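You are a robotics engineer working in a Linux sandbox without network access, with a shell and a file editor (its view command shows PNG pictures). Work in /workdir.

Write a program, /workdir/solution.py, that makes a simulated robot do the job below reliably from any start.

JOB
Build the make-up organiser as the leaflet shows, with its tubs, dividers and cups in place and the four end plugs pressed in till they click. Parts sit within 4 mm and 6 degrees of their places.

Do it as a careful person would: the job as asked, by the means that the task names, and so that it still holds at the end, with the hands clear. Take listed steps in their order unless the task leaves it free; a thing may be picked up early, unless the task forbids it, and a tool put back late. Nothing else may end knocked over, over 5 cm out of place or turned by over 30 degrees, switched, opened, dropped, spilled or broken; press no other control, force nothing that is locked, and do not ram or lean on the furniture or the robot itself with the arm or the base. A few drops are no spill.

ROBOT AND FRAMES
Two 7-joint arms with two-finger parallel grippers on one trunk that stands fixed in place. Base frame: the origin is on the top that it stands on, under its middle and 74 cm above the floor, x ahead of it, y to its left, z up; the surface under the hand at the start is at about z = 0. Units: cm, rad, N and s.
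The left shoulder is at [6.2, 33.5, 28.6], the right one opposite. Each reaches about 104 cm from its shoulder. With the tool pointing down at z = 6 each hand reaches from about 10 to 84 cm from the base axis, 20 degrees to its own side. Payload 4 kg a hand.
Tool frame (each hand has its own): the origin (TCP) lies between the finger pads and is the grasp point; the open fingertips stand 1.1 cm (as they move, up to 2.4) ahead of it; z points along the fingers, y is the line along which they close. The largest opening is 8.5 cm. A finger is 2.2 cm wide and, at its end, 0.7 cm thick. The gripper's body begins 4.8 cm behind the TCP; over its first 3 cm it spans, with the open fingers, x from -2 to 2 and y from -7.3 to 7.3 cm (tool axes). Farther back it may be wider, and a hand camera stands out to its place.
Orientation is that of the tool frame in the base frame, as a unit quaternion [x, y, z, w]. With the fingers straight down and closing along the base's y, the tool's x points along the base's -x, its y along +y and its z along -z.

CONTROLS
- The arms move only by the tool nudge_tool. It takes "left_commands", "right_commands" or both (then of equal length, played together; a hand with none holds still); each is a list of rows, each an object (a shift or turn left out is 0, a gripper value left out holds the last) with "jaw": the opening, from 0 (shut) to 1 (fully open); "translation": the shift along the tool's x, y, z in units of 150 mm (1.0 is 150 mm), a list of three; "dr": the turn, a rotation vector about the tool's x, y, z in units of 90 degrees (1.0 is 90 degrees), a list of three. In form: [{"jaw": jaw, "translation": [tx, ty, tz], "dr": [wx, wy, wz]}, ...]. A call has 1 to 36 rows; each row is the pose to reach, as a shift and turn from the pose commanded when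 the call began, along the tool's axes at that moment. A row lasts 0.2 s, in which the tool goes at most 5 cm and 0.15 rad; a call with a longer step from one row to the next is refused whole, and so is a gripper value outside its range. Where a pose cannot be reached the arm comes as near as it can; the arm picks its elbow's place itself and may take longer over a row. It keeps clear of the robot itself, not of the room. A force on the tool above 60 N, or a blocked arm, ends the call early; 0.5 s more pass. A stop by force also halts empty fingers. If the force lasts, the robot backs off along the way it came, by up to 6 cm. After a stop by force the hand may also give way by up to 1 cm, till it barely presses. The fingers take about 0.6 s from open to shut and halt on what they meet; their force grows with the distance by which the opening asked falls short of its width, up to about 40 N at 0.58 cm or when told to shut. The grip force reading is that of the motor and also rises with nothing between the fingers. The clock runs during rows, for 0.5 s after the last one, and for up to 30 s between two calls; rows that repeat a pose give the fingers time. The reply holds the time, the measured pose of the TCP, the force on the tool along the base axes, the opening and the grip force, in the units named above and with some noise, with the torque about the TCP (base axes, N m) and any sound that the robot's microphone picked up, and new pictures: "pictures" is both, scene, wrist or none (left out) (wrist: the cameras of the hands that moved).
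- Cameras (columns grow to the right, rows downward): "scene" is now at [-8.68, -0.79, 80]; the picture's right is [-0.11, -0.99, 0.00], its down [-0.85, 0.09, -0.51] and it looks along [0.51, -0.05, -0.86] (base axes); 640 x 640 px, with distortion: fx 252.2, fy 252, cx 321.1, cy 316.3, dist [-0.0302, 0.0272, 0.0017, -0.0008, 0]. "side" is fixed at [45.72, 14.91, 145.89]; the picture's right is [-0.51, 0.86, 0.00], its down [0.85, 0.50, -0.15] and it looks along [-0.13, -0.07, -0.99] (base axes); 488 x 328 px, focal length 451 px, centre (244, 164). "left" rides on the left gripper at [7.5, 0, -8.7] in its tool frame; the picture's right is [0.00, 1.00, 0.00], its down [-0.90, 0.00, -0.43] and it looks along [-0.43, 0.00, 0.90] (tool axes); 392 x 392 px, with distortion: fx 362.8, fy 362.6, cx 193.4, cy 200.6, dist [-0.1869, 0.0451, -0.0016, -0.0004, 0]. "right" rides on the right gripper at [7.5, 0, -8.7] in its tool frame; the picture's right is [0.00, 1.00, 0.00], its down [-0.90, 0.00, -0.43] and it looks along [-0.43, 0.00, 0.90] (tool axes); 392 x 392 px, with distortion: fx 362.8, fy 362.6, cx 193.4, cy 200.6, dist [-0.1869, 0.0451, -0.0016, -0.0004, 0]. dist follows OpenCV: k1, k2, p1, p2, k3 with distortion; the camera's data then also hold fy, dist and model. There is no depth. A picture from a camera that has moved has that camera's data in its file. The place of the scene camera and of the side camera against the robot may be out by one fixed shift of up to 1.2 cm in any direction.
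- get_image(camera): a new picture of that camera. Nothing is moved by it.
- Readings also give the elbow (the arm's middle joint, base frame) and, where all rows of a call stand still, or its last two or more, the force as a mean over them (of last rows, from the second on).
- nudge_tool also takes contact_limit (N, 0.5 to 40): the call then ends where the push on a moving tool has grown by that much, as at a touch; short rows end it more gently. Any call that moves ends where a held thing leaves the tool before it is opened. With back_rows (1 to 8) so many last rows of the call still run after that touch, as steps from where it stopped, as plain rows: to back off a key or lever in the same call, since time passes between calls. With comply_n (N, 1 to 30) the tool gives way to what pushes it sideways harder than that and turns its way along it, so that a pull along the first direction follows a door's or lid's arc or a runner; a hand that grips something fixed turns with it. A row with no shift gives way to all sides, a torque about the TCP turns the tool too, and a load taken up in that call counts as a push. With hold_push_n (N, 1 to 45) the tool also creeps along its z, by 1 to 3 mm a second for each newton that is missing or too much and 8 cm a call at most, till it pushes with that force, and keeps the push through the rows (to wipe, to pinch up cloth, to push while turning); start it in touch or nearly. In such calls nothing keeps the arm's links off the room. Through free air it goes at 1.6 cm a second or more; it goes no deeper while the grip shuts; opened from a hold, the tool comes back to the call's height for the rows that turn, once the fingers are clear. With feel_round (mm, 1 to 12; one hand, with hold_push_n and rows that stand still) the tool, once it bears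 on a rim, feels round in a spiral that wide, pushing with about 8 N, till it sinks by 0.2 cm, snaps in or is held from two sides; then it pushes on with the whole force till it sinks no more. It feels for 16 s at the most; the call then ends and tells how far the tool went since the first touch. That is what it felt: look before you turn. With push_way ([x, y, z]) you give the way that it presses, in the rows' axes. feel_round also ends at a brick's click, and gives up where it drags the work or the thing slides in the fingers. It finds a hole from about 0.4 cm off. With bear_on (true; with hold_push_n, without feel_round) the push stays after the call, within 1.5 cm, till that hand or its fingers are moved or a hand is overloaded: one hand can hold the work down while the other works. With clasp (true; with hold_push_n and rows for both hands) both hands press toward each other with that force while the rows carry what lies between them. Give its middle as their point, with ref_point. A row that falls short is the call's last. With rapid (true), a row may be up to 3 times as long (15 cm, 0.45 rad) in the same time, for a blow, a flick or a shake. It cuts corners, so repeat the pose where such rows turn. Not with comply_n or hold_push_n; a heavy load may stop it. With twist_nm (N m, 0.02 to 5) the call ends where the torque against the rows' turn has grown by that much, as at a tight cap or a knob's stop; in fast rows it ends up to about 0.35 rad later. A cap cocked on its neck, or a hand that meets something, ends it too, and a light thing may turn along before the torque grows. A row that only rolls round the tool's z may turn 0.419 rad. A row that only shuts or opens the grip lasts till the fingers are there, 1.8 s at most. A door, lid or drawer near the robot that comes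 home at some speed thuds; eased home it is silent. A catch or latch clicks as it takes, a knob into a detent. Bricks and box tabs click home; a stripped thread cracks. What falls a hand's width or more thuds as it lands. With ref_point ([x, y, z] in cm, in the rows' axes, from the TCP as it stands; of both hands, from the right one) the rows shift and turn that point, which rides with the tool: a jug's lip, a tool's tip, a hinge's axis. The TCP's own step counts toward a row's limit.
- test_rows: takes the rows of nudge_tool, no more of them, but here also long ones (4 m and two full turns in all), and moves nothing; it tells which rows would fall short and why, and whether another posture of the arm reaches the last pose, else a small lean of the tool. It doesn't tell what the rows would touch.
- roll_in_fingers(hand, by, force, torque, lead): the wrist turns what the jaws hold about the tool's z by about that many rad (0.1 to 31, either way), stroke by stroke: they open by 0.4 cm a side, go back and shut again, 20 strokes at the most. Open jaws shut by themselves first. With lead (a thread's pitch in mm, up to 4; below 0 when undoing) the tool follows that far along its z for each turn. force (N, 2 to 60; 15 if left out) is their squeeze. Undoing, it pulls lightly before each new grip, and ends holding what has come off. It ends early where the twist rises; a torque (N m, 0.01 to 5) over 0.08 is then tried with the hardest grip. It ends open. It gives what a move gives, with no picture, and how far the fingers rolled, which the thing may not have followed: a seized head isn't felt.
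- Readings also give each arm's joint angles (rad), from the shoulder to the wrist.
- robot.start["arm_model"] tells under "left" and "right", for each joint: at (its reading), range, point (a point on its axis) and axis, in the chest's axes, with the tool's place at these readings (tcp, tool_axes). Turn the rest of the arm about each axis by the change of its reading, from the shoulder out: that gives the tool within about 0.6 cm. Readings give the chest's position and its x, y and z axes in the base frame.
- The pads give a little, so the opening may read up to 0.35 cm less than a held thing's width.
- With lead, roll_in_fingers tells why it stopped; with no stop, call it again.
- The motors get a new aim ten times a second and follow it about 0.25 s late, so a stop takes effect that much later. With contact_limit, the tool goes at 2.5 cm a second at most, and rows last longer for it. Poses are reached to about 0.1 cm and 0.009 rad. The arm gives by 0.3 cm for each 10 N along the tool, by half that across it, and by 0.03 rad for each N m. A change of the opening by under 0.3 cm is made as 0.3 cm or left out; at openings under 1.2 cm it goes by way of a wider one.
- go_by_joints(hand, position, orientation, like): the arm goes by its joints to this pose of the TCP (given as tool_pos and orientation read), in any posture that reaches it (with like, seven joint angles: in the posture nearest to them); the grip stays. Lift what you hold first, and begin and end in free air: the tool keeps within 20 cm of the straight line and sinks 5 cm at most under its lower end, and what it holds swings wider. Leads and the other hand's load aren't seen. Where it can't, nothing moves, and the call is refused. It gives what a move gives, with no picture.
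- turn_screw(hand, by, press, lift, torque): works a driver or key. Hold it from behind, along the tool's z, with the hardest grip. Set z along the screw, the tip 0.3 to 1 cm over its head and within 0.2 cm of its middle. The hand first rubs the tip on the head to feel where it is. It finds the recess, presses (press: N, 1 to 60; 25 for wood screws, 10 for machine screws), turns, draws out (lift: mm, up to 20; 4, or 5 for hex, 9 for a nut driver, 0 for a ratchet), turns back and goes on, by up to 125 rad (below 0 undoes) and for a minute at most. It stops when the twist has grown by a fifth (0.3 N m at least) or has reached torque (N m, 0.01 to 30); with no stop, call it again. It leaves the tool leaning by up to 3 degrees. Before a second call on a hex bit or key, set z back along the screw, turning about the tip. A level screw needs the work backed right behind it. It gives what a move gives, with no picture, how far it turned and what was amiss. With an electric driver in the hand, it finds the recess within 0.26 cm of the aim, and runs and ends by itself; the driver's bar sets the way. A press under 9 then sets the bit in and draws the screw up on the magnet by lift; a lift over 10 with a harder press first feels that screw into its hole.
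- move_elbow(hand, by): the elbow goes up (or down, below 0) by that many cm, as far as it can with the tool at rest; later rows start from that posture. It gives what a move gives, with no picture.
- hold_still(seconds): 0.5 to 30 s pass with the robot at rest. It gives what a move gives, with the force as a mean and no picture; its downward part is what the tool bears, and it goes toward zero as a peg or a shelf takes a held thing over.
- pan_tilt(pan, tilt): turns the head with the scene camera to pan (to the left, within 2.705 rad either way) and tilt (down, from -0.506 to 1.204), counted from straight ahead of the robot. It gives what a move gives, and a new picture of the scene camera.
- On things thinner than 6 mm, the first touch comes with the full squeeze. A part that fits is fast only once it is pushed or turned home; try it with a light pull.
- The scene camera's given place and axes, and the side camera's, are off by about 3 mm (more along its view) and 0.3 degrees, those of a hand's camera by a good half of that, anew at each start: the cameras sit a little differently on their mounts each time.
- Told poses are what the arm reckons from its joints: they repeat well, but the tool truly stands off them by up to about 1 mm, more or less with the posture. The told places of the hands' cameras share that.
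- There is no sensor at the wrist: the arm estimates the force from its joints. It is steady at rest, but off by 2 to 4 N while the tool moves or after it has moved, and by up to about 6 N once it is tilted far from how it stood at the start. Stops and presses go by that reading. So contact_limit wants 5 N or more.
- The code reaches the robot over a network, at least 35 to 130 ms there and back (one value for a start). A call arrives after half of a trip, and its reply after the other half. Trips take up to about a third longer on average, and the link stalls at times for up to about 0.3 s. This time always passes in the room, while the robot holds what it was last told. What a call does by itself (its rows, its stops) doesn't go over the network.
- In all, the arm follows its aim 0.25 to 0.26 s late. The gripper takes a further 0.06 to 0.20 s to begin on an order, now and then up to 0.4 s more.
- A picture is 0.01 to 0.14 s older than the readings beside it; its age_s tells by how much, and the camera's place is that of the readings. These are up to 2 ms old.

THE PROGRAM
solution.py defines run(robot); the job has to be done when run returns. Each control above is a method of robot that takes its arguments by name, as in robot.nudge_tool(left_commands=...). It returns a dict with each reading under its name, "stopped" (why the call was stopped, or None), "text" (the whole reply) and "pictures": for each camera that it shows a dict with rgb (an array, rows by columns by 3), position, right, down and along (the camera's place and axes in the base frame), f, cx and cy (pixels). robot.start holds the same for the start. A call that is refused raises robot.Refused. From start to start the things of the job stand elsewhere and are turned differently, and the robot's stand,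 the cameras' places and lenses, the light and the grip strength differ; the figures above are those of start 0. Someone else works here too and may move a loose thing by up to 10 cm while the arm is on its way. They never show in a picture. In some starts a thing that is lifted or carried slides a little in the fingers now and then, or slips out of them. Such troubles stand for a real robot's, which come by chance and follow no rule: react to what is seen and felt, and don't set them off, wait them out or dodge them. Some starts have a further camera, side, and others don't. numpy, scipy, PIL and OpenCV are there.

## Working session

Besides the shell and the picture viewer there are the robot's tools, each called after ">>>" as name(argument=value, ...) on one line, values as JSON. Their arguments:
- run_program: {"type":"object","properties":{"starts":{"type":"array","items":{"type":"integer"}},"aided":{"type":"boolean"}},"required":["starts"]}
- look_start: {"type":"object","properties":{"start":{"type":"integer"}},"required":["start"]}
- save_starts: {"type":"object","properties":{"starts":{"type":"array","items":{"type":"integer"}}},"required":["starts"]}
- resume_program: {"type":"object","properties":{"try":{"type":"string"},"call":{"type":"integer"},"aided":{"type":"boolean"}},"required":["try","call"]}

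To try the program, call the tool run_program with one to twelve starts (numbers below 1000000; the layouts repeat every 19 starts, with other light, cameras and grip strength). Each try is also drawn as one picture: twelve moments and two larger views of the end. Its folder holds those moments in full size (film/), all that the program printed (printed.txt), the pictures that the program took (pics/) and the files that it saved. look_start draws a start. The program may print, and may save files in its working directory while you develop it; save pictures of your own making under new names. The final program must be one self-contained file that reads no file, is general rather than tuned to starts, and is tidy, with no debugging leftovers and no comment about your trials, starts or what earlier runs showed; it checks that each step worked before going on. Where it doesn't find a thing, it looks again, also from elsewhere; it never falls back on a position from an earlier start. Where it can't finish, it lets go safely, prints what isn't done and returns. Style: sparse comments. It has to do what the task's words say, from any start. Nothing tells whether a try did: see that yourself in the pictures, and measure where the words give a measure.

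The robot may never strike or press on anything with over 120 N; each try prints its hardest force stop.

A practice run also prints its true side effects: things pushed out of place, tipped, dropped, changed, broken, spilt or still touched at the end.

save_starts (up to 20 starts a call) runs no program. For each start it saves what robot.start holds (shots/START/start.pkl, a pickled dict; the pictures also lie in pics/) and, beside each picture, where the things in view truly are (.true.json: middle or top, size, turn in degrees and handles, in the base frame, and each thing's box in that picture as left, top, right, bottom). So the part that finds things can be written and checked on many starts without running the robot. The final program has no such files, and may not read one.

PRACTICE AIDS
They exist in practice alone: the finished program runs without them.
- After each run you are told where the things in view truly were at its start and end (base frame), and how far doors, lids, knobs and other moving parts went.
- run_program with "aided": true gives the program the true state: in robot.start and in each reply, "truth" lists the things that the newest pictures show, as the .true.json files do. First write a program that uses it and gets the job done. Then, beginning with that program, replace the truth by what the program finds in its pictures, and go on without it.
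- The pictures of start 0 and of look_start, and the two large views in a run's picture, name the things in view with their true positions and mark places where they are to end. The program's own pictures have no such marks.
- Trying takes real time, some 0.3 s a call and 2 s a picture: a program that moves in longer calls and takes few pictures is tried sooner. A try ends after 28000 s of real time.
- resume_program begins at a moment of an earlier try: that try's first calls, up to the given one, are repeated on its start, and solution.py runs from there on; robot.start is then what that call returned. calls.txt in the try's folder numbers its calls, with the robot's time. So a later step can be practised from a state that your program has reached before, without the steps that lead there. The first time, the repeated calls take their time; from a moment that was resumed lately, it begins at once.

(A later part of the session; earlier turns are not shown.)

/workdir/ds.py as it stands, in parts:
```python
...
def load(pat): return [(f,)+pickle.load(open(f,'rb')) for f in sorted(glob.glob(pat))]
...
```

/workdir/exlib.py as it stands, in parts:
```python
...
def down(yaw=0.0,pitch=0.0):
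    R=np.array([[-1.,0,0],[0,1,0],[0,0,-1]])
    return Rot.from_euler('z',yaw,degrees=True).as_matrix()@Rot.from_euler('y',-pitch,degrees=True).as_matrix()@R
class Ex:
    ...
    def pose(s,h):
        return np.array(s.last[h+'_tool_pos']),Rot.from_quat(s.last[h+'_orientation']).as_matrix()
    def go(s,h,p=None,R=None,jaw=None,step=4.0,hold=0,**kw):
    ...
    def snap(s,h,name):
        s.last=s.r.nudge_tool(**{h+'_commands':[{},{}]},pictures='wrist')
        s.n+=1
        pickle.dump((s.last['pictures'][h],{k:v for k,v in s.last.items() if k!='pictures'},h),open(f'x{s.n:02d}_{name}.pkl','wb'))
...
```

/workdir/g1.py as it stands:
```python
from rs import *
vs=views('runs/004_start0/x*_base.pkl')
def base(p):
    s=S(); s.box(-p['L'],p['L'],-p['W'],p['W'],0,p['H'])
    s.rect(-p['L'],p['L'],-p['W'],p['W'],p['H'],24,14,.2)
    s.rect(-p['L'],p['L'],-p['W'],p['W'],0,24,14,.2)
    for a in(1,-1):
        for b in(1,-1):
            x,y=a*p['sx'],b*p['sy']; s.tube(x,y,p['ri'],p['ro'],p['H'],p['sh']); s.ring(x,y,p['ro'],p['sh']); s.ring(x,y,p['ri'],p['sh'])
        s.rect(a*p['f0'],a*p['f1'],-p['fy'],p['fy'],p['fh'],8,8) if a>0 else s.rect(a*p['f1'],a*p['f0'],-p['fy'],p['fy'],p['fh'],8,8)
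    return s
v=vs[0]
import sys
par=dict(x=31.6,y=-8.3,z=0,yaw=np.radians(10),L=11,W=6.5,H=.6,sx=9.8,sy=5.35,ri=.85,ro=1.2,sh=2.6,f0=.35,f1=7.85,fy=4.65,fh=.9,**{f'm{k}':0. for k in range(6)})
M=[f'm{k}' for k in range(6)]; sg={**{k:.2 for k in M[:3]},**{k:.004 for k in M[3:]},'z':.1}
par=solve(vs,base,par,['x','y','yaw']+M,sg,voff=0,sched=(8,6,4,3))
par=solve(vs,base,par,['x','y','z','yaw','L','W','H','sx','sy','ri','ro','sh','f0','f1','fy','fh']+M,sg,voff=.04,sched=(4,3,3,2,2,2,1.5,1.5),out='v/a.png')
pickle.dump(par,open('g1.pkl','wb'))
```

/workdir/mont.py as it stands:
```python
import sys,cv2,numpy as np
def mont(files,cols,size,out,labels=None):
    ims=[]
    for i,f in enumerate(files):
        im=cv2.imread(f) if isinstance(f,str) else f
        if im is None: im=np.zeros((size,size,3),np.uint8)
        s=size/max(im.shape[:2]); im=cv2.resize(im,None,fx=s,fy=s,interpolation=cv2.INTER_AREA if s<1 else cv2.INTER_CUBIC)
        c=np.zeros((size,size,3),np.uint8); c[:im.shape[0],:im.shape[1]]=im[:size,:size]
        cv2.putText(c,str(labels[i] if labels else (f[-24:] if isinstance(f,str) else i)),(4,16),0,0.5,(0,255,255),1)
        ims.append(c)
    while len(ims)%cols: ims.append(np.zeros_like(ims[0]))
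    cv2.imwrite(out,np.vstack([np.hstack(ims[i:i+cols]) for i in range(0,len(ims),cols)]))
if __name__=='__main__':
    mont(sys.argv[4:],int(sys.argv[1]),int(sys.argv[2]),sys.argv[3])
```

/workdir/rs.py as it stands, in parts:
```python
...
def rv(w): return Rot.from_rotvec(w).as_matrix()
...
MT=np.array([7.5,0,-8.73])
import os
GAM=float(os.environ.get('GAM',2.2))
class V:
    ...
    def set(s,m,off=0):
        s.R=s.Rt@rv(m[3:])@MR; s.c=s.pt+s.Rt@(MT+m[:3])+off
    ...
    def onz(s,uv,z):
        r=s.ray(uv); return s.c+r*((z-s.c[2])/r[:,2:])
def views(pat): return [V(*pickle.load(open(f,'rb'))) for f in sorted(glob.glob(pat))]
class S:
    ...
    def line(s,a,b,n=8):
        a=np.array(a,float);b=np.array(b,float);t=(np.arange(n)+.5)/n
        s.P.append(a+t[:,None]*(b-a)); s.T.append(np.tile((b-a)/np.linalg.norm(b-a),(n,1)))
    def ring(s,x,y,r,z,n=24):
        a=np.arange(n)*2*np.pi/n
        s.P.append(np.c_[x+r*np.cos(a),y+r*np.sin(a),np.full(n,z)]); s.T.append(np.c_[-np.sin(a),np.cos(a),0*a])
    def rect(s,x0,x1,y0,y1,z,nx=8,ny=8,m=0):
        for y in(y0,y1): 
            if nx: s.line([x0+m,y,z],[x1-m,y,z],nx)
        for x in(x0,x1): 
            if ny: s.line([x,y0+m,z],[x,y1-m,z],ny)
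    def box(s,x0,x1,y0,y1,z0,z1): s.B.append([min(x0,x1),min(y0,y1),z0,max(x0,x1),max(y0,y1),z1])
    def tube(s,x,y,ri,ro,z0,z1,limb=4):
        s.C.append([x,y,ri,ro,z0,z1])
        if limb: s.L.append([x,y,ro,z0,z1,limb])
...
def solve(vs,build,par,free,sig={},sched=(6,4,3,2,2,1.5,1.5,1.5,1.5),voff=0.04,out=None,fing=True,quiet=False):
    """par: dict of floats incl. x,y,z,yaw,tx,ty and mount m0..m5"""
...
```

```bash
cd /workdir; sed -i "s/os.environ.get('GAM',2.2)/os.environ.get('GAM',1)/" rs.py; python3 g1.py >/dev/null; cat > g2.py <<'E'
from rs import *
g1=pickle.load(open('g1.pkl','rb')); M={f'm{k}':g1[f'm{k}'] for k in range(6)}
D='runs/004_start0/'
def vv(*ns): return sum([views(D+f'x{n:02d}_*.pkl') for n in ns],[])
import sys
def plug(p):
    s=S(); s.tube(0,0,0,p['rs'],0.1,p['h1'],4); s.tube(0,0,0,p['rh'],p['h1']+.05,p['h2'],4); s.tube(0,0,0,p['rt'],p['h2'],p['h3'],0)
    s.ring(0,0,p['rs'],0.05); s.ring(0,0,p['rh'],p['h1']); s.ring(0,0,p['rh'],p['h2']); s.ring(0,0,p['rt'],p['h3'],32)
    return s
def cup(p):
    s=S(); s.tube(0,0,p['ri'],p['ro'],0,p['h'],10); s.ring(0,0,p['ro'],p['h'],48); s.ring(0,0,p['ri'],p['h'],48); s.ring(0,0,p['ro'],0,48); s.ring(0,0,p['ri'],p['fl'],48); return s
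def posts(p):
    s=S()
    for k in range(4):
        x,y=p[f'x{k}'],p[f'y{k}']
        s.tube(x,y,0,p['r'],2.2,p['h']-p['c'],12); s.ring(x,y,p['rt'],p['h']); s.ring(x,y,p['r'],p['h']-p['c']); s.tube(x,y,p['hi'],p['ho'],.5,p['hh'],0); s.ring(x,y,p['ho'],p['hh'])
    return s
def tub(p):
    s=S(); a,b,t,h=p['a'],p['b'],p['t'],p['h']
    s.rect(-a,a,-b,b,h,12,12,.8); s.rect(-a+t,a-t,-b+t,b-t,h,12,12,.8); s.rect(-a,a,-b,b,0,12,12,.8); s.rect(-a+t,a-t,-b+t,b-t,p['fl'],12,12,.8)
    for g in(1,-1): s.box(g*a,g*(a-t),-b,b,0,h); s.box(-a,a,g*b,g*(b-t),0,h)
    s.box(-a,a,-b,b,0,p['fl'])
    return s
def div(p):
    s=S(); a,b,h=p['a'],p['b'],p['h']; s.rect(-a,a,-b,b,h,2,20,.1); s.box(-a,a,-b,b,0,h)
    for g in(1,-1):
        for k in(1,-1): s.line([g*a,k*b,1.6],[g*a,k*b,h-.2],5)
    s.rect(-p['ha'],p['ha'],-p['hb'],p['hb'],p['hh'],2,12,.1)
    return s
if 'plug' in sys.argv:
    vs=vv(21,22,23,24,25); vs[0].set(np.array(list(M.values()))); c=vs[0].onz([[200,200]],3.2)[0]
    p=dict(x=c[0],y=c[1],z=.5,rs=.78,h1=1.2,rh=1.15,h2=2.4,rt=.9,h3=2.7,**M)
    p=solve(vs,plug,p,['x','y'],voff=0,sched=(8,5,3)); p=solve(vs,plug,p,'x y rs h1 rh h2 rt h3'.split(),voff=.03,sched=(4,3,3,2,2,1.5),out='v/a.png')
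if 'cup' in sys.argv:
    vs=vv(21,22,23,24,25); p=dict(x=47.9,y=10.3,z=.5,ri=2.25,ro=2.5,h=6,fl=.3,**M)
    p=solve(vs,cup,p,'x y ri ro h fl'.split(),voff=.03,sched=(4,3,3,2,2,1.5))
    vs=vv(33,34,35,36,37,38,39); p=dict(x=0,y=0,z=0,r=.8,rt=.65,c=.15,h=9,hi=.9,ho=1.2,hh=1.8,x0=27.5,y0=22.1,x1=27.5,y1=26.9,x2=33.1,y2=22.2,x3=33.1,y3=27,**M)
    p=solve(vs,posts,p,'x0 y0 x1 y1 x2 y2 x3 y3 r rt c h ho hh'.split(),voff=.03,sched=(4,3,3,2,2,1.5),out='v/b.png')
    vs=vv(33,34,35,36); p=dict(x=30.2,y=33.6,z=.5,yaw=-np.pi/2,a=3.6,b=4.5,t=.3,h=4,fl=.3,**M)
    p=solve(vs,tub,p,'x y yaw a b t h fl'.split(),voff=.03,sched=(4,3,3,2,2,1.5),out='v/c.png')
    vs=vv(35,36,37,38,39); p=dict(x=30.3,y=16.4,z=.5,yaw=-np.pi/2,a=.2,b=6.05,h=4.2,ha=.55,hb=6.4,hh=1.2,**M)
    p=solve(vs,div,p,'x y yaw a b h ha hb hh'.split(),voff=.03,sched=(4,3,3,2,2,1.5))
def shelf(p,ring):
    s=S(); L,W,t=p['L'],p['W'],p['t']; s.box(-L,L,-W,W,p['z0'],p['z1']); s.rect(-L,L,-W,W,p['z0'],16,10,.2)
    for a in(1,-1):
        s.box(-p['wx'],p['wx'],a*W,a*(W-t),p['z1'],p['wh']); s.box(a*L,a*(L-t),-p['wy'],p['wy'],p['z1'],p['wh'])
        s.rect(-p['wx'],p['wx'],*sorted((a*W,a*(W-t))),p['wh'],20,1); s.rect(*sorted((a*L,a*(L-t))),-p['wy'],p['wy'],p['wh'],1,12)
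        s.line([-p['wx'],a*(W-t),p['z1']],[p['wx'],a*(W-t),p['z1']],12); s.line([a*(L-t),-p['wy'],p['z1']],[a*(L-t),p['wy'],p['z1']],8)
        for b in(1,-1):
            x,y=a*p['sx'],b*p['sy']; s.tube(x,y,p['ri'],p['ro'],0,p['sh']); s.ring(x,y,p['ro'],p['sh']); s.ring(x,y,p['ri'],p['sh']); s.ring(x,y,p['ro'],0)
            s.line([a*p['wx'],b*W,p['z1']+.2],[a*p['wx'],b*W,p['wh']],3); s.line([a*L,b*p['wy'],p['z1']+.2],[a*L,b*p['wy'],p['wh']],3)
            if not ring:
                for k in(1,-1):
                    xs=sorted((a*p['gx']+k*p['gi'],a*p['gx']+k*p['go'])); ys=sorted((b*p['gy'],b*(W-t)))
                    s.box(*xs,*ys,p['z1'],p['gh']); s.rect(*xs,*ys,p['gh'],1,3)
        if ring:
            s.tube(a*p['cx'],0,p['ci'],p['co'],p['z1'],p['ch'],0); s.ring(a*p['cx'],0,p['ci'],p['ch'],40); s.ring(a*p['cx'],0,p['co'],p['ch'],40);s.ring(a*p['cx'],0,p['ci'],p['z1'],40); s.ring(a*p['cx'],0,p['co'],p['z1'],40)
    return s
if 'shelf' in sys.argv:
    q=dict(L=11,W=6.5,t=.3,z0=1.2,z1=1.7,wh=3.3,wx=8.4,wy=3.9,sx=9.8,sy=5.3,ri=.8,ro=1.25,sh=3.4)
    vs=vv(28,29,31,32,23,30,26,27,33,36); p=dict(x=51.6,y=29.5,z=.3,yaw=np.radians(-8),tx=0,ty=.025,gx=3.5,gi=.28,go=.58,gy=5.5,gh=3.2,**q,**M)
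    f=lambda p:shelf(p,0)
    p=solve(vs,f,p,'x y z yaw tx ty'.split(),voff=0,sched=(8,5,3)); p=solve(vs,f,p,'x y z yaw tx ty L W t z0 z1 wh wx wy ri ro gx gi go gy gh'.split(),voff=.03,sched=(5,4,3,3,2,2,2,1.5),out='v/a.png')
    vs=vv(40,41,42,43,44); p=dict(x=45.4,y=-40.7,z=.5,yaw=np.radians(-94),cx=4.2,ci=2.65,co=2.95,ch=2.4,**q,**{k:0. for k in M})
    f=lambda p:shelf(p,1); sg={**{f'm{k}':.15 for k in range(3)},**{f'm{k}':.004 for k in range(3,6)}}
    p=solve(vs,f,p,'x y yaw cx'.split()+list(M),sg,voff=0,sched=(8,5,3)); p=solve(vs,f,p,'x y yaw L W t z0 z1 wh wx wy ri ro sh cx ci co ch'.split()+list(M),sg,voff=.03,sched=(5,4,3,3,2,2,2,1.5),out='v/b.png')
E
python3 g2.py plug cup | grep -v '^ \[\|offs'
```

```text
n 385 med|r| 1.19 x=41.822(0.004) y=10.248(0.004)
n 386 med|r| 0.15 x=41.871(0.015) y=10.302(0.016) rs=0.761(0.012) h1=1.192(0.020) rh=1.243(0.003) h2=2.154(0.018) rt=0.956(0.004) h3=2.457(0.017)
n 625 med|r| 0.15 x=47.882(0.016) y=10.313(0.015) ri=2.233(0.004) ro=2.500(0.004) h=5.966(0.012) fl=0.370(0.029)
n 2045 med|r| 0.16 x0=27.473(0.012) y0=22.187(0.013) x1=27.459(0.012) y1=26.974(0.014) x2=33.060(0.012) y2=22.209(0.013) x3=33.042(0.012) y3=26.995(0.014) r=0.792(0.002) rt=0.643(0.002) c=0.163(0.006) h=9.035(0.017) ho=1.193(0.003) hh=2.143(0.022)
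n 544 med|r| 0.26 x=30.198(0.016) y=33.574(0.017) yaw=-89.82d(0.08) a=3.544(0.008) b=4.437(0.009) t=0.223(0.006) h=4.052(0.036) fl=0.610(0.049)
n 358 med|r| 0.25 x=30.303(0.016) y=16.420(0.016) yaw=-89.83d(0.05) a=0.182(0.004) b=5.999(0.012) h=4.175(0.029) ha=0.574(0.008) hb=6.412(0.017) hh=1.238(0.036)
```

View /workdir/v/a.png

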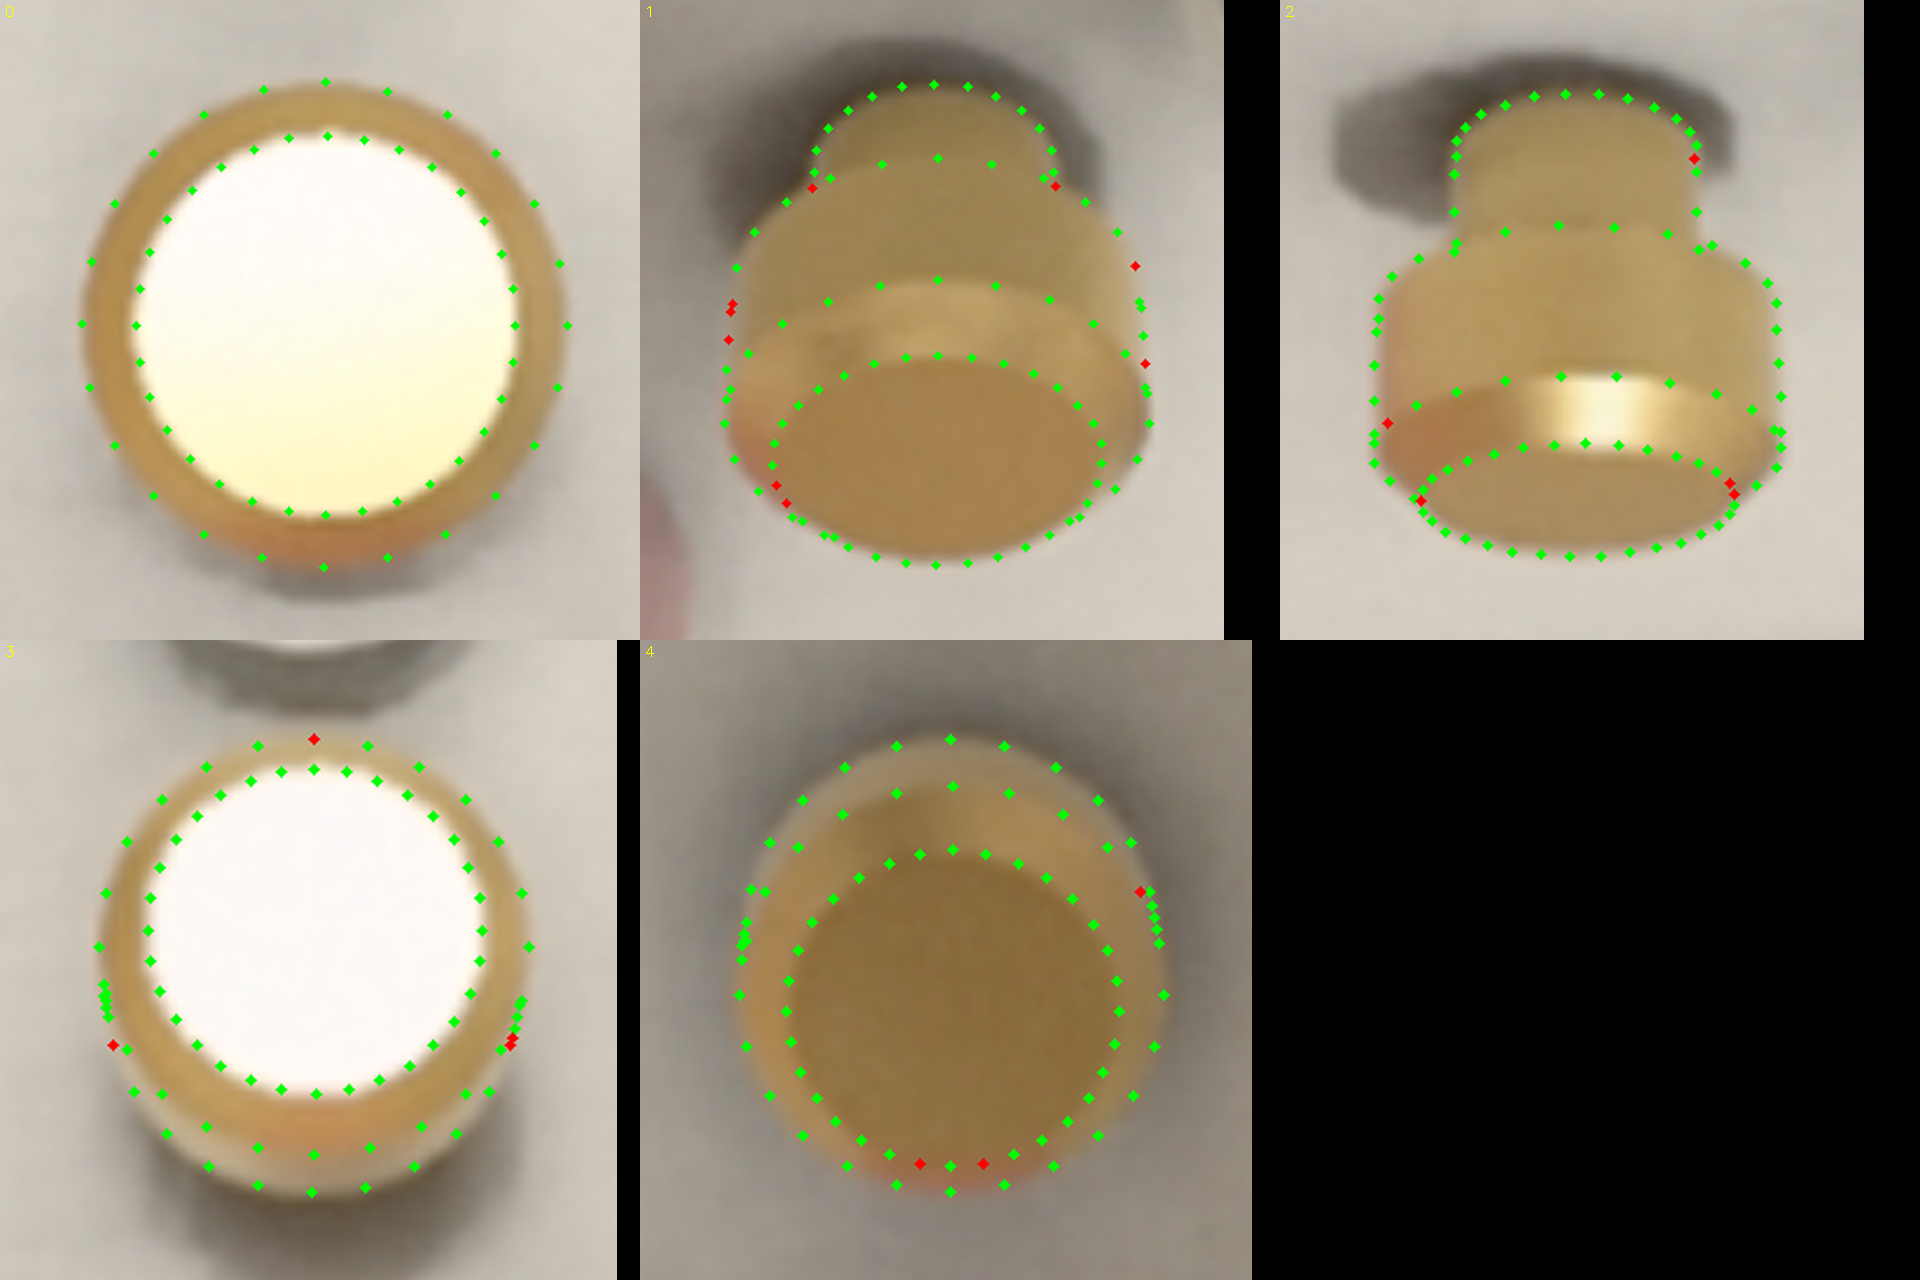

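```bash
cd /workdir; python3 g2.py shelf | grep -v '^ \[\|offs'
```

```text
n 2695 med|r| 0.59 x=51.488(0.002) y=29.533(0.002) z=0.297(0.003) yaw=-8.38d(0.01) tx=0.50d(0.03) ty=1.63d(0.02)
n 2718 med|r| 0.25 x=51.496(0.010) y=29.518(0.011) z=0.228(0.012) yaw=-8.48d(0.01) tx=0.34d(0.04) ty=1.56d(0.03) L=10.988(0.005) W=6.488(0.004) t=0.294(0.004) z0=1.460(0.014) z1=1.834(0.013) wh=3.377(0.007) wx=8.620(0.012) wy=4.127(0.012) ri=0.788(0.004) ro=1.245(0.003) gx=3.398(0.004) gi=0.265(0.004) go=0.562(0.004) gy=5.428(0.009) gh=3.415(0.011)
n 2900 med|r| 0.52 x=45.354(0.003) y=-40.710(0.003) yaw=-93.50d(0.04) cx=4.237(0.003) m0=-0.085(0.011) m1=-0.059(0.019) m2=-0.078(0.008) m3=-0.10d(0.03) m4=0.05d(0.03) m5=-0.01d(0.05)
n 2898 med|r| 0.25 x=45.352(0.023) y=-40.730(0.023) yaw=-93.52d(0.07) L=10.998(0.006) W=6.493(0.005) t=0.307(0.005) z0=1.379(0.022) z1=1.835(0.018) wh=3.352(0.017) wx=8.640(0.013) wy=4.117(0.015) ri=0.786(0.005) ro=1.248(0.003) sh=3.354(0.018) cx=4.210(0.003) ci=2.664(0.003) co=2.932(0.003) ch=2.625(0.018) m0=-0.027(0.027) m1=-0.013(0.035) m2=-0.065(0.027) m3=-0.00d(0.04) m4=-0.12d(0.03) m5=0.05d(0.08)
```

View /workdir/v/a.png

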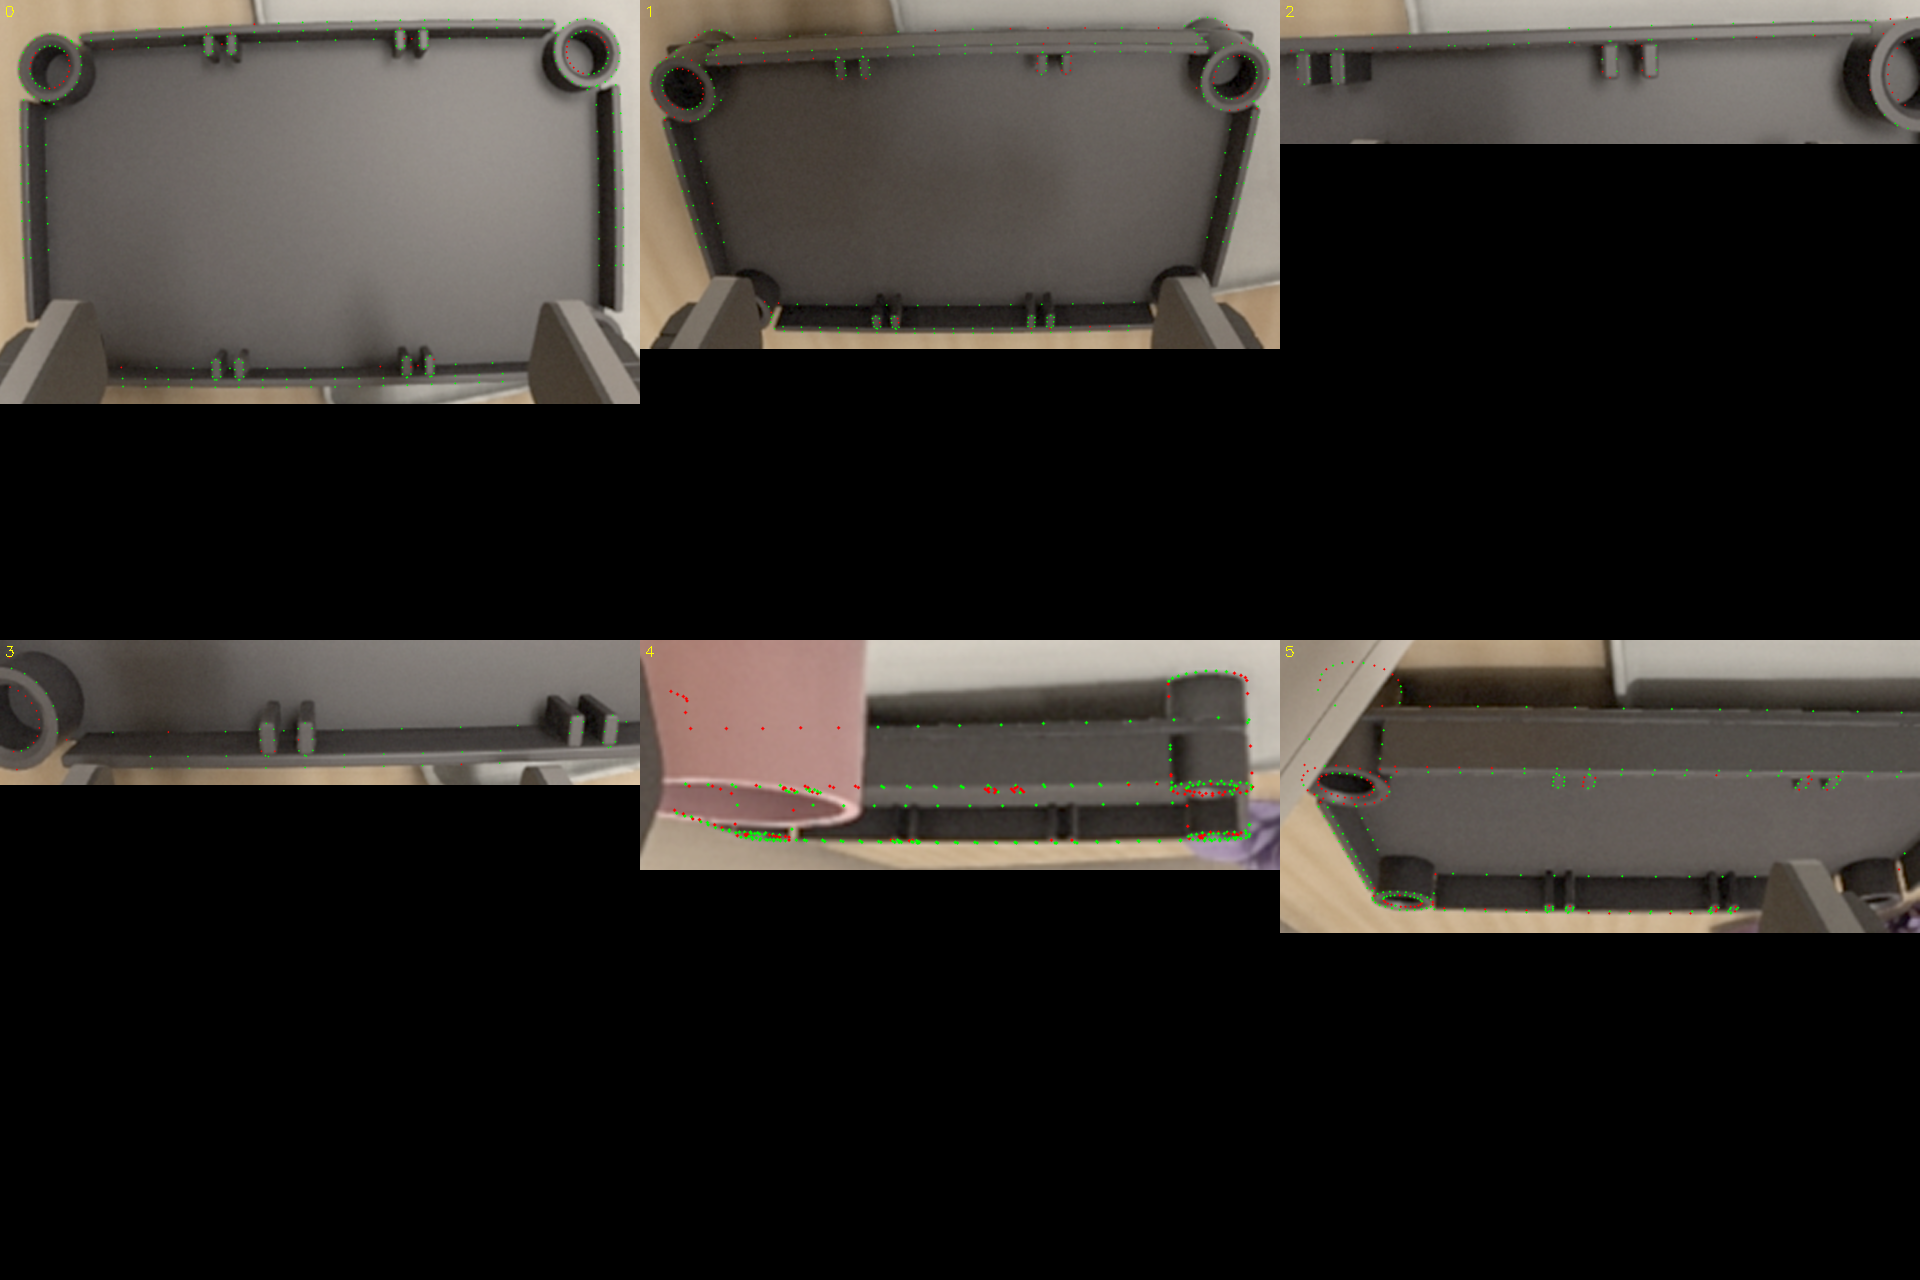

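```bash
cd /workdir; cat > g3.py <<'E'
from rs import *
from mont import mont
g1=pickle.load(open('g1.pkl','rb')); M={f'm{k}':g1[f'm{k}'] for k in range(6)}
D='runs/004_start0/'
def vv(*ns): return sum([views(D+f'x{n:02d}_*.pkl') for n in ns],[])
def fing(p,v):
    s=S(); g=v.gap/2+p['dg']; tip=p['tip']; x0,y0=p['x'],p['y']; w=p['w']
    for k in(1,-1):
        y=y0+k*g; yo=y+k*p['t']
        s.box(x0-w,x0+w,y,yo,tip-3.75,tip)
        s.line([x0-w+.3,y,tip],[x0+w-.3,y,tip],10)
        s.line([x0-w,y,tip-.4],[x0-w,y,tip-3.3],12)
        s.line([x0+w,y,tip-.4],[x0+w,y,tip-3.3],12)
        s.line([x0+w,yo,tip-.4],[x0+w,yo,tip-3.3],12)
        s.line([x0+w,y+k*.15,tip-p['c']],[x0+w,yo-k*.15,tip-p['c']],5)
    return s
allv=[]
for ns,tip in (((1,2,3,4,5,6,7,8,9,20,21,22),1.1),((16,),1.9),((17,),2.25),((18,),2.4),((19,),2.4)):
    vs=vv(*ns); p=dict(inhand=1,x=0.,y=0.,tip=tip,dg=0.,w=1.1,t=.7,c=0.,**M)
    p=solve(vs,fing,p,'x y tip'.split(),dict(x=.2,y=.2),voff=0,sched=(7,5,3),fing=False,quiet=True)
    p=solve(vs,fing,p,'x y tip dg t c'.split(),dict(x=.2,y=.2,t=.1),voff=0,sched=(4,3,2,2,1.5),fing=False,out=f'v/f{ns[0]}.png'); print(vs[0].gap)
v=vv(1)[0]; im=(255*(v.img[...,::-1]/255)**.6).astype(np.uint8)
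a=cv2.imread('v/f1.png')[:640,:640]; b=cv2.imread('v/f17.png')[:800,:800]; c=cv2.imread('v/f19.png')[:800,:800]
mont([im[240:392,0:152],a,b,c],2,700,'v/a.png')
E
python3 g3.py
```

```text
n 1224 med|r| 0.09 x=-0.114(0.018) y=0.008(0.001) tip=1.217(0.023) dg=0.043(0.010) t=0.667(0.004) c=0.054(0.015)
8.51
n 102 med|r| 0.07 x=-0.092(0.070) y=0.011(0.003) tip=2.009(0.101) dg=0.013(0.027) t=0.666(0.014) c=0.328(0.037)
5.93
n 102 med|r| 0.09 x=-0.159(0.109) y=0.012(0.003) tip=2.483(0.162) dg=0.018(0.024) t=0.676(0.017) c=0.302(0.062)
3.44
n 102 med|r| 0.17 x=-0.166(0.148) y=0.011(0.003) tip=2.575(0.244) dg=0.010(0.017) t=0.677(0.018) c=0.251(0.116)
1.73
n 102 med|r| 0.13 x=-0.702(0.191) y=-0.050(0.004) tip=2.809(0.653) dg=-0.000(0.003) t=0.692(0.020) c=-0.371(0.641)
0.0
```

View /workdir/v/a.png

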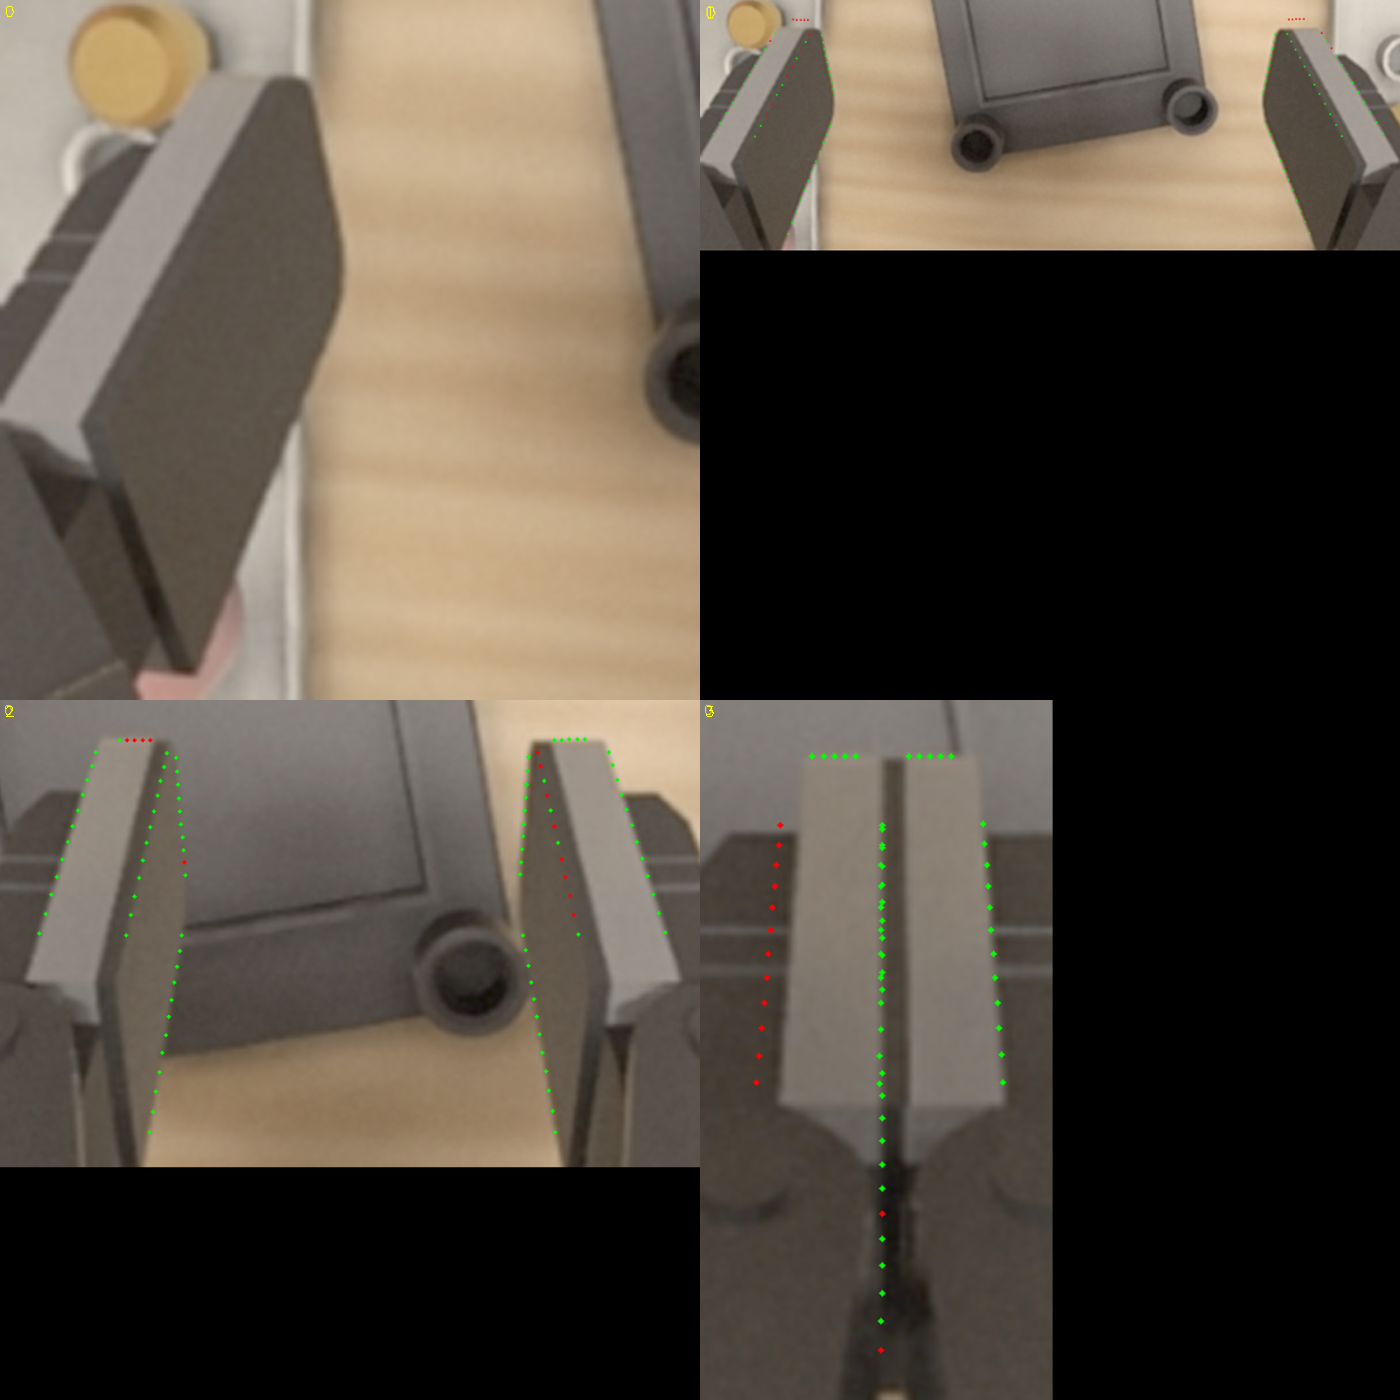

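```bash
cd /workdir; cat > g4.py <<'E'
from rs import *
def Rz(a): return rv([0,0,a])
def Ry(a): return rv([0,a,0])
def fk(q,side):
    R=Rz(-q[0])@Ry(q[1]); S=np.array([6,33,28.58]); E=S+42.08*R[:,2]; R=R@Rz(q[2])@Ry(q[3]); W=E+31.43*R[:,2]; R=R@Rz(q[4])@Ry(q[5])@Rz(q[6]+np.pi)
    u=(W-S)/np.linalg.norm(W-S); up=np.array([0,0,1.])-u*u[2]; e=E-S; sw=np.degrees(np.arctan2(np.cross(up,e)@u,up@e))
    M=np.diag([1,side,1]); return M@(W+30.95*R[:,2]),M@R@M,sw
for v in views('runs/004_start0/x*.pkl')[::2]:
    q=v.d[v.h+'_joint angles']; p,R,sw=fk(q,1 if v.h=='left' else -1)
    print(v.h,v.pt,p-v.pt,'%.2f'%np.degrees(Rot.from_matrix(R.T@v.Rt).magnitude()),'swivel %.0f'%sw,np.round(q,2))
def fing(p,v):
    s=S(); g=v.gap/2+p['dg']; tip=p['tip']; w=1.1
    for k in(1,-1):
        y=k*g; yo=y+k*p['t']
        s.line([-w+.3,y,tip],[w-.3,y,tip],12)
        s.line([-w,y,tip-.4],[-w,y,tip-3.3],12)
        s.line([w,yo,tip-.45],[w,yo,tip-1.0],4)
        s.line([w,y+k*.15,tip-p['c']],[w,yo-k*.15,tip-p['c']],10)
    return s
out=[]
for s in range(19):
    d=pickle.load(open(f'shots/{s}/start.pkl','rb'))
    for h in('left','right'):
        v=V(d['pictures'][h],d,h); p=dict(inhand=1,tip=1.1,dg=0.,t=.667,c=.29,**{f'm{k}':0. for k in range(6)})
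        sg={**{f'm{k}':.2 for k in range(3)},**{f'm{k}':.003 for k in range(3,6)}}
        p=solve([v],fing,p,'m0 m1 m2'.split(),sg,voff=0,sched=(12,9,6,4,3),fing=False,quiet=True)
        p=solve([v],fing,p,'m0 m1 m2 m3 m4 m5 c t'.split(),sg,voff=0,sched=(3,2,2,1.5),fing=False,quiet=True)
        told=v.Rt.T@(v.p['position']-v.pt)-MT
        out.append([*told,*[p[f'm{k}'] for k in range(3)],*[np.degrees(p[f'm{k}']) for k in range(3,6)],p['c'],p['t']])
out=np.array(out); print(out[:16]); print(np.median(out,0)); print(out.std(0)); print([np.corrcoef(out[:,k],out[:,3+k])[0,1] for k in range(3)])
E
python3 g4.py
```

```text
left [34.44 -8.29 21.88] [ 0.334 -0.152 -0.416] 0.08 swivel -17 [ 0.59  0.79 -0.4   1.12 -0.06  1.55  2.23]
left [21.68 -8.35 14.98] [ 0.201 -0.018  0.025] 0.12 swivel -0 [ 1.43  0.47 -0.02  1.87  0.5   0.82  1.34]
left [31.63 -5.41 19.92] [ 0.111  0.105 -0.058] 0.11 swivel -1 [ 0.72  0.3  -0.06  2.   -0.54  0.59  1.21]
left [ 31.59 -14.87  10.27] [0.166 0.218 0.373] 0.13 swivel 14 [ 1.27  1.06  0.28  0.88 -0.04  1.61  0.49]
left [32.14 -8.35 20.17] [-0.197  0.81   0.433] 0.13 swivel 22 [ 1.67  0.5   0.78  1.74 -0.2   0.85 -0.69]
left [31.1  -8.29 20.1 ] [ 0.147 -0.077 -0.114] 0.13 swivel -6 [ 0.8   0.62 -0.17  1.38 -0.12  1.3   2.24]
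left [ 25.93 -11.97   4.97] [ 0.249 -0.034 -0.289] 0.23 swivel -10 [ 0.81  0.92 -0.23  1.43 -0.2   1.07  2.29]
left [36.61 -2.05  7.72] [-0.067  0.432  0.346] 0.05 swivel 16 [1.43 0.63 0.46 2.04 0.36 0.33 1.73]
left [35.01 -4.03 20.01] [ 0.145  0.063 -0.135] 0.04 swivel -4 [ 0.67  0.71 -0.09  1.27 -0.23  1.49  2.45]
left [35.02 -4.03 20.01] [ 0.135  0.063 -0.135] 0.04 swivel -4 [ 0.67  0.71 -0.09  1.27 -0.23  1.49  2.45]
left [44.95 10.02  5.93] [ 0.031  0.123 -0.062] 0.12 swivel -2 [ 0.39  0.91 -0.04  1.38 -0.15  1.26  2.79]
left [39.69  3.74  7.75] [-0.295  0.476  0.799] 0.11 swivel 35 [ 1.45  1.    0.74  1.51 -0.04  1.16  1.07]
left [44.15 10.03 14.62] [-0.178  0.208  0.174] 0.12 swivel 7 [ 0.83  0.43  0.29  1.92 -0.04  0.66  2.6 ]
left [46.21 29.49 20.37] [ 0.334  0.09  -0.118] 0.08 swivel -6 [-0.13  0.36 -0.28  1.79  0.11  1.01  2.95]
left [50.9  25.64 14.64] [-0.111  0.189  0.121] 0.09 swivel 5 [0.32 0.52 0.15 1.73 0.02 0.89 1.55]
left [48.55 26.93  4.9 ] [ 0.291  0.253 -0.307] 0.17 swivel -12 [-0.36  0.78 -0.31  1.82 -0.31  0.72  2.12]
left [33.02 33.63 14.01] [ 0.46   0.202 -0.273] 0.08 swivel -12 [-0.32  0.53 -0.42  1.93  0.18  1.17  2.94]
left [33.15 24.57 15.93] [ 0.623  0.063 -0.343] 0.07 swivel -17 [-0.19  0.54 -0.56  1.87  0.13  1.22  2.71]
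left [33.12 16.39 11.97] [ 0.605 -0.017 -0.455] 0.07 swivel -22 [-0.02  0.67 -0.61  1.84  0.16  1.12  2.49]
left [30.17 10.65 13.04] [0.01  0.176 0.12 ] 0.14 swivel 6 [1.13 0.66 0.16 1.75 0.24 1.26 0.46]
right [ 41.67 -40.73  16.74] [-1.247 -0.05   0.61 ] 0.10 swivel 32 [ 0.62  0.52  1.19  2.01 -0.57  1.01 -2.3 ]
right [ 44.7  -37.63  17.5 ] [-1.28   1.366  1.092] 0.06 swivel 108 [ 0.62  1.4   2.14  1.92 -1.18  2.05 -3.06]
right [35.   -8.32 39.18] [-1.412 -1.416  0.187] 0.09 swivel 13 [ 1.72  0.16  1.9   1.98 -1.    1.52 -1.15]
right [35.   -8.32 39.18] [-1.412 -1.416  0.187] 0.09 swivel 13 [ 1.72  0.16  1.9   1.98 -1.    1.52 -1.15]
[[ 0.125 -0.031 -0.004  0.12  -0.028 -0.019 -0.008 -0.014 -0.106  0.37   0.645]
 [ 0.034  0.07  -0.023 -0.125 -0.005  0.    -0.067 -0.009  0.152  0.41   0.622]
 [-0.029  0.102 -0.012 -0.283 -0.174  0.012  0.141 -0.017 -0.157  0.387  0.617]
 [-0.024 -0.06   0.005 -0.174  0.029  0.298 -0.119 -0.007  0.157  0.373  0.647]
 [ 0.047  0.105  0.028 -0.343 -0.07   0.185  0.037 -0.013 -0.036  0.377  0.623]
 [-0.045 -0.049  0.004  0.087 -0.041 -0.369 -0.052 -0.021  0.146  0.367  0.653]
 [ 0.014 -0.086 -0.007 -0.038  0.03  -0.138  0.046 -0.02  -0.033  0.35   0.646]
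 [ 0.057  0.009 -0.003 -0.028 -0.086  0.127  0.008 -0.014 -0.087  0.338  0.639]
 [ 0.092 -0.013 -0.028  0.005  0.145  0.194  0.035 -0.007 -0.129  0.333  0.652]
 [-0.032  0.045  0.01  -0.017 -0.109  0.05  -0.004 -0.011  0.029  0.359  0.65 ]
 [-0.081  0.067 -0.011  0.003  0.19  -0.03  -0.139 -0.011 -0.032  0.357  0.647]
 [-0.022 -0.068 -0.009  0.169  0.001  0.061 -0.044 -0.008  0.001  0.356  0.645]
 [-0.075 -0.008 -0.004 -0.184  0.106  0.127 -0.055 -0.007  0.001  0.366  0.637]
 [-0.011 -0.076 -0.001  0.101  0.094 -0.172  0.033 -0.004  0.072  0.363  0.657]
 [-0.    -0.161  0.01  -0.232 -0.013  0.125 -0.094 -0.007  0.113  0.391  0.644]
 [ 0.057 -0.019  0.016 -0.127 -0.063  0.112 -0.005 -0.025  0.062  0.377  0.636]]
[ 0.031 -0.01  -0.004 -0.059  0.011  0.013 -0.011 -0.011  0.014  0.369  0.644]
[0.058 0.067 0.014 0.133 0.103 0.151 0.07  0.008 0.091 0.043 0.01 ]
[np.float64(-0.06608786567254765), np.float64(-0.36591324979978845), np.float64(-0.050779090722624036)]
```

```bash
cd /workdir; cat exlib.py > solution.py; cat >> solution.py <<'E'
def rv(w): return Rot.from_rotvec(w).as_matrix()
def ik(p,R,side):
    M=np.diag([1,side,1]); p=M@p; R=M@R@M
    d=p-30.95*R[:,2]-[6,33,28.58]; D=np.linalg.norm(d); a,b=42.08,31.43
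    az=np.arctan2(d[1],d[0]); q4=np.pi-np.arccos((a*a+b*b-D*D)/(2*a*b)); q2=np.arctan2(np.hypot(*d[:2]),d[2])-np.arccos((a*a+D*D-b*b)/(2*a*D))
    W=(rv([0,0,az])@rv([0,q2+q4,0])).T@R@rv([0,0,np.pi])
    q5,q6,q7=Rot.from_matrix(W).as_euler('ZYZ')
    return [-az,q2,0.,q4,q5,q6,q7]
def run(robot):
    e=Ex(robot)
    for h,s in(('left',1),('right',-1)):
        p,R=e.pose(h); e.go(h,[min(p[0],42),p[1],37])
    for h,s in(('left',1),('right',-1)):
        p=np.array([38,s*40.,35]); R=down(s*90,-25); q=ik(p,R,s)
        e.last=robot.go_by_joints(hand=h,position=list(p),orientation=list(Rot.from_matrix(R).as_quat()),like=[float(x) for x in q])
        print(np.array(q),e.last[h+'_joint angles'],e.pose(h)[0],e.last['t'],e.last['stopped'])
    for h,s in(('left',1),('right',-1)):
        for x,y in((30,44),(48,46),(46,26),(42,8),(28,8),(30,26)):
            e.go(h,[x,s*y+s*3,34],down(s*90,-25),hold=1); e.snap(h,h); print(e.last[h+'_joint angles'])
        if s==1:
            e.go(h,[35,10,15],down(90,0))
            rng=np.random.default_rng(0)
            for k in range(3):
                t=np.array([35,10,15])+rng.normal(size=3)*2; R=down(90+rng.normal()*10,0)
                for i in range(4): e.go(h,t,R,hold=1)
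                e.go(h,t-[0,0,.5],R,hold=1); e.go(h,t-[0,0,1],R,hold=1);e.go(h,t-[0,0,3],R,hold=1)
            print(robot.test_rows(left_commands=[{'translation':[0,0,-1],'dr':[0,0,1]},{'translation':[0,0,-1],'dr':[0,0,2.9]}]))
        e.go(h,[38,s*40,35])
E
```

```text
(no output)
```

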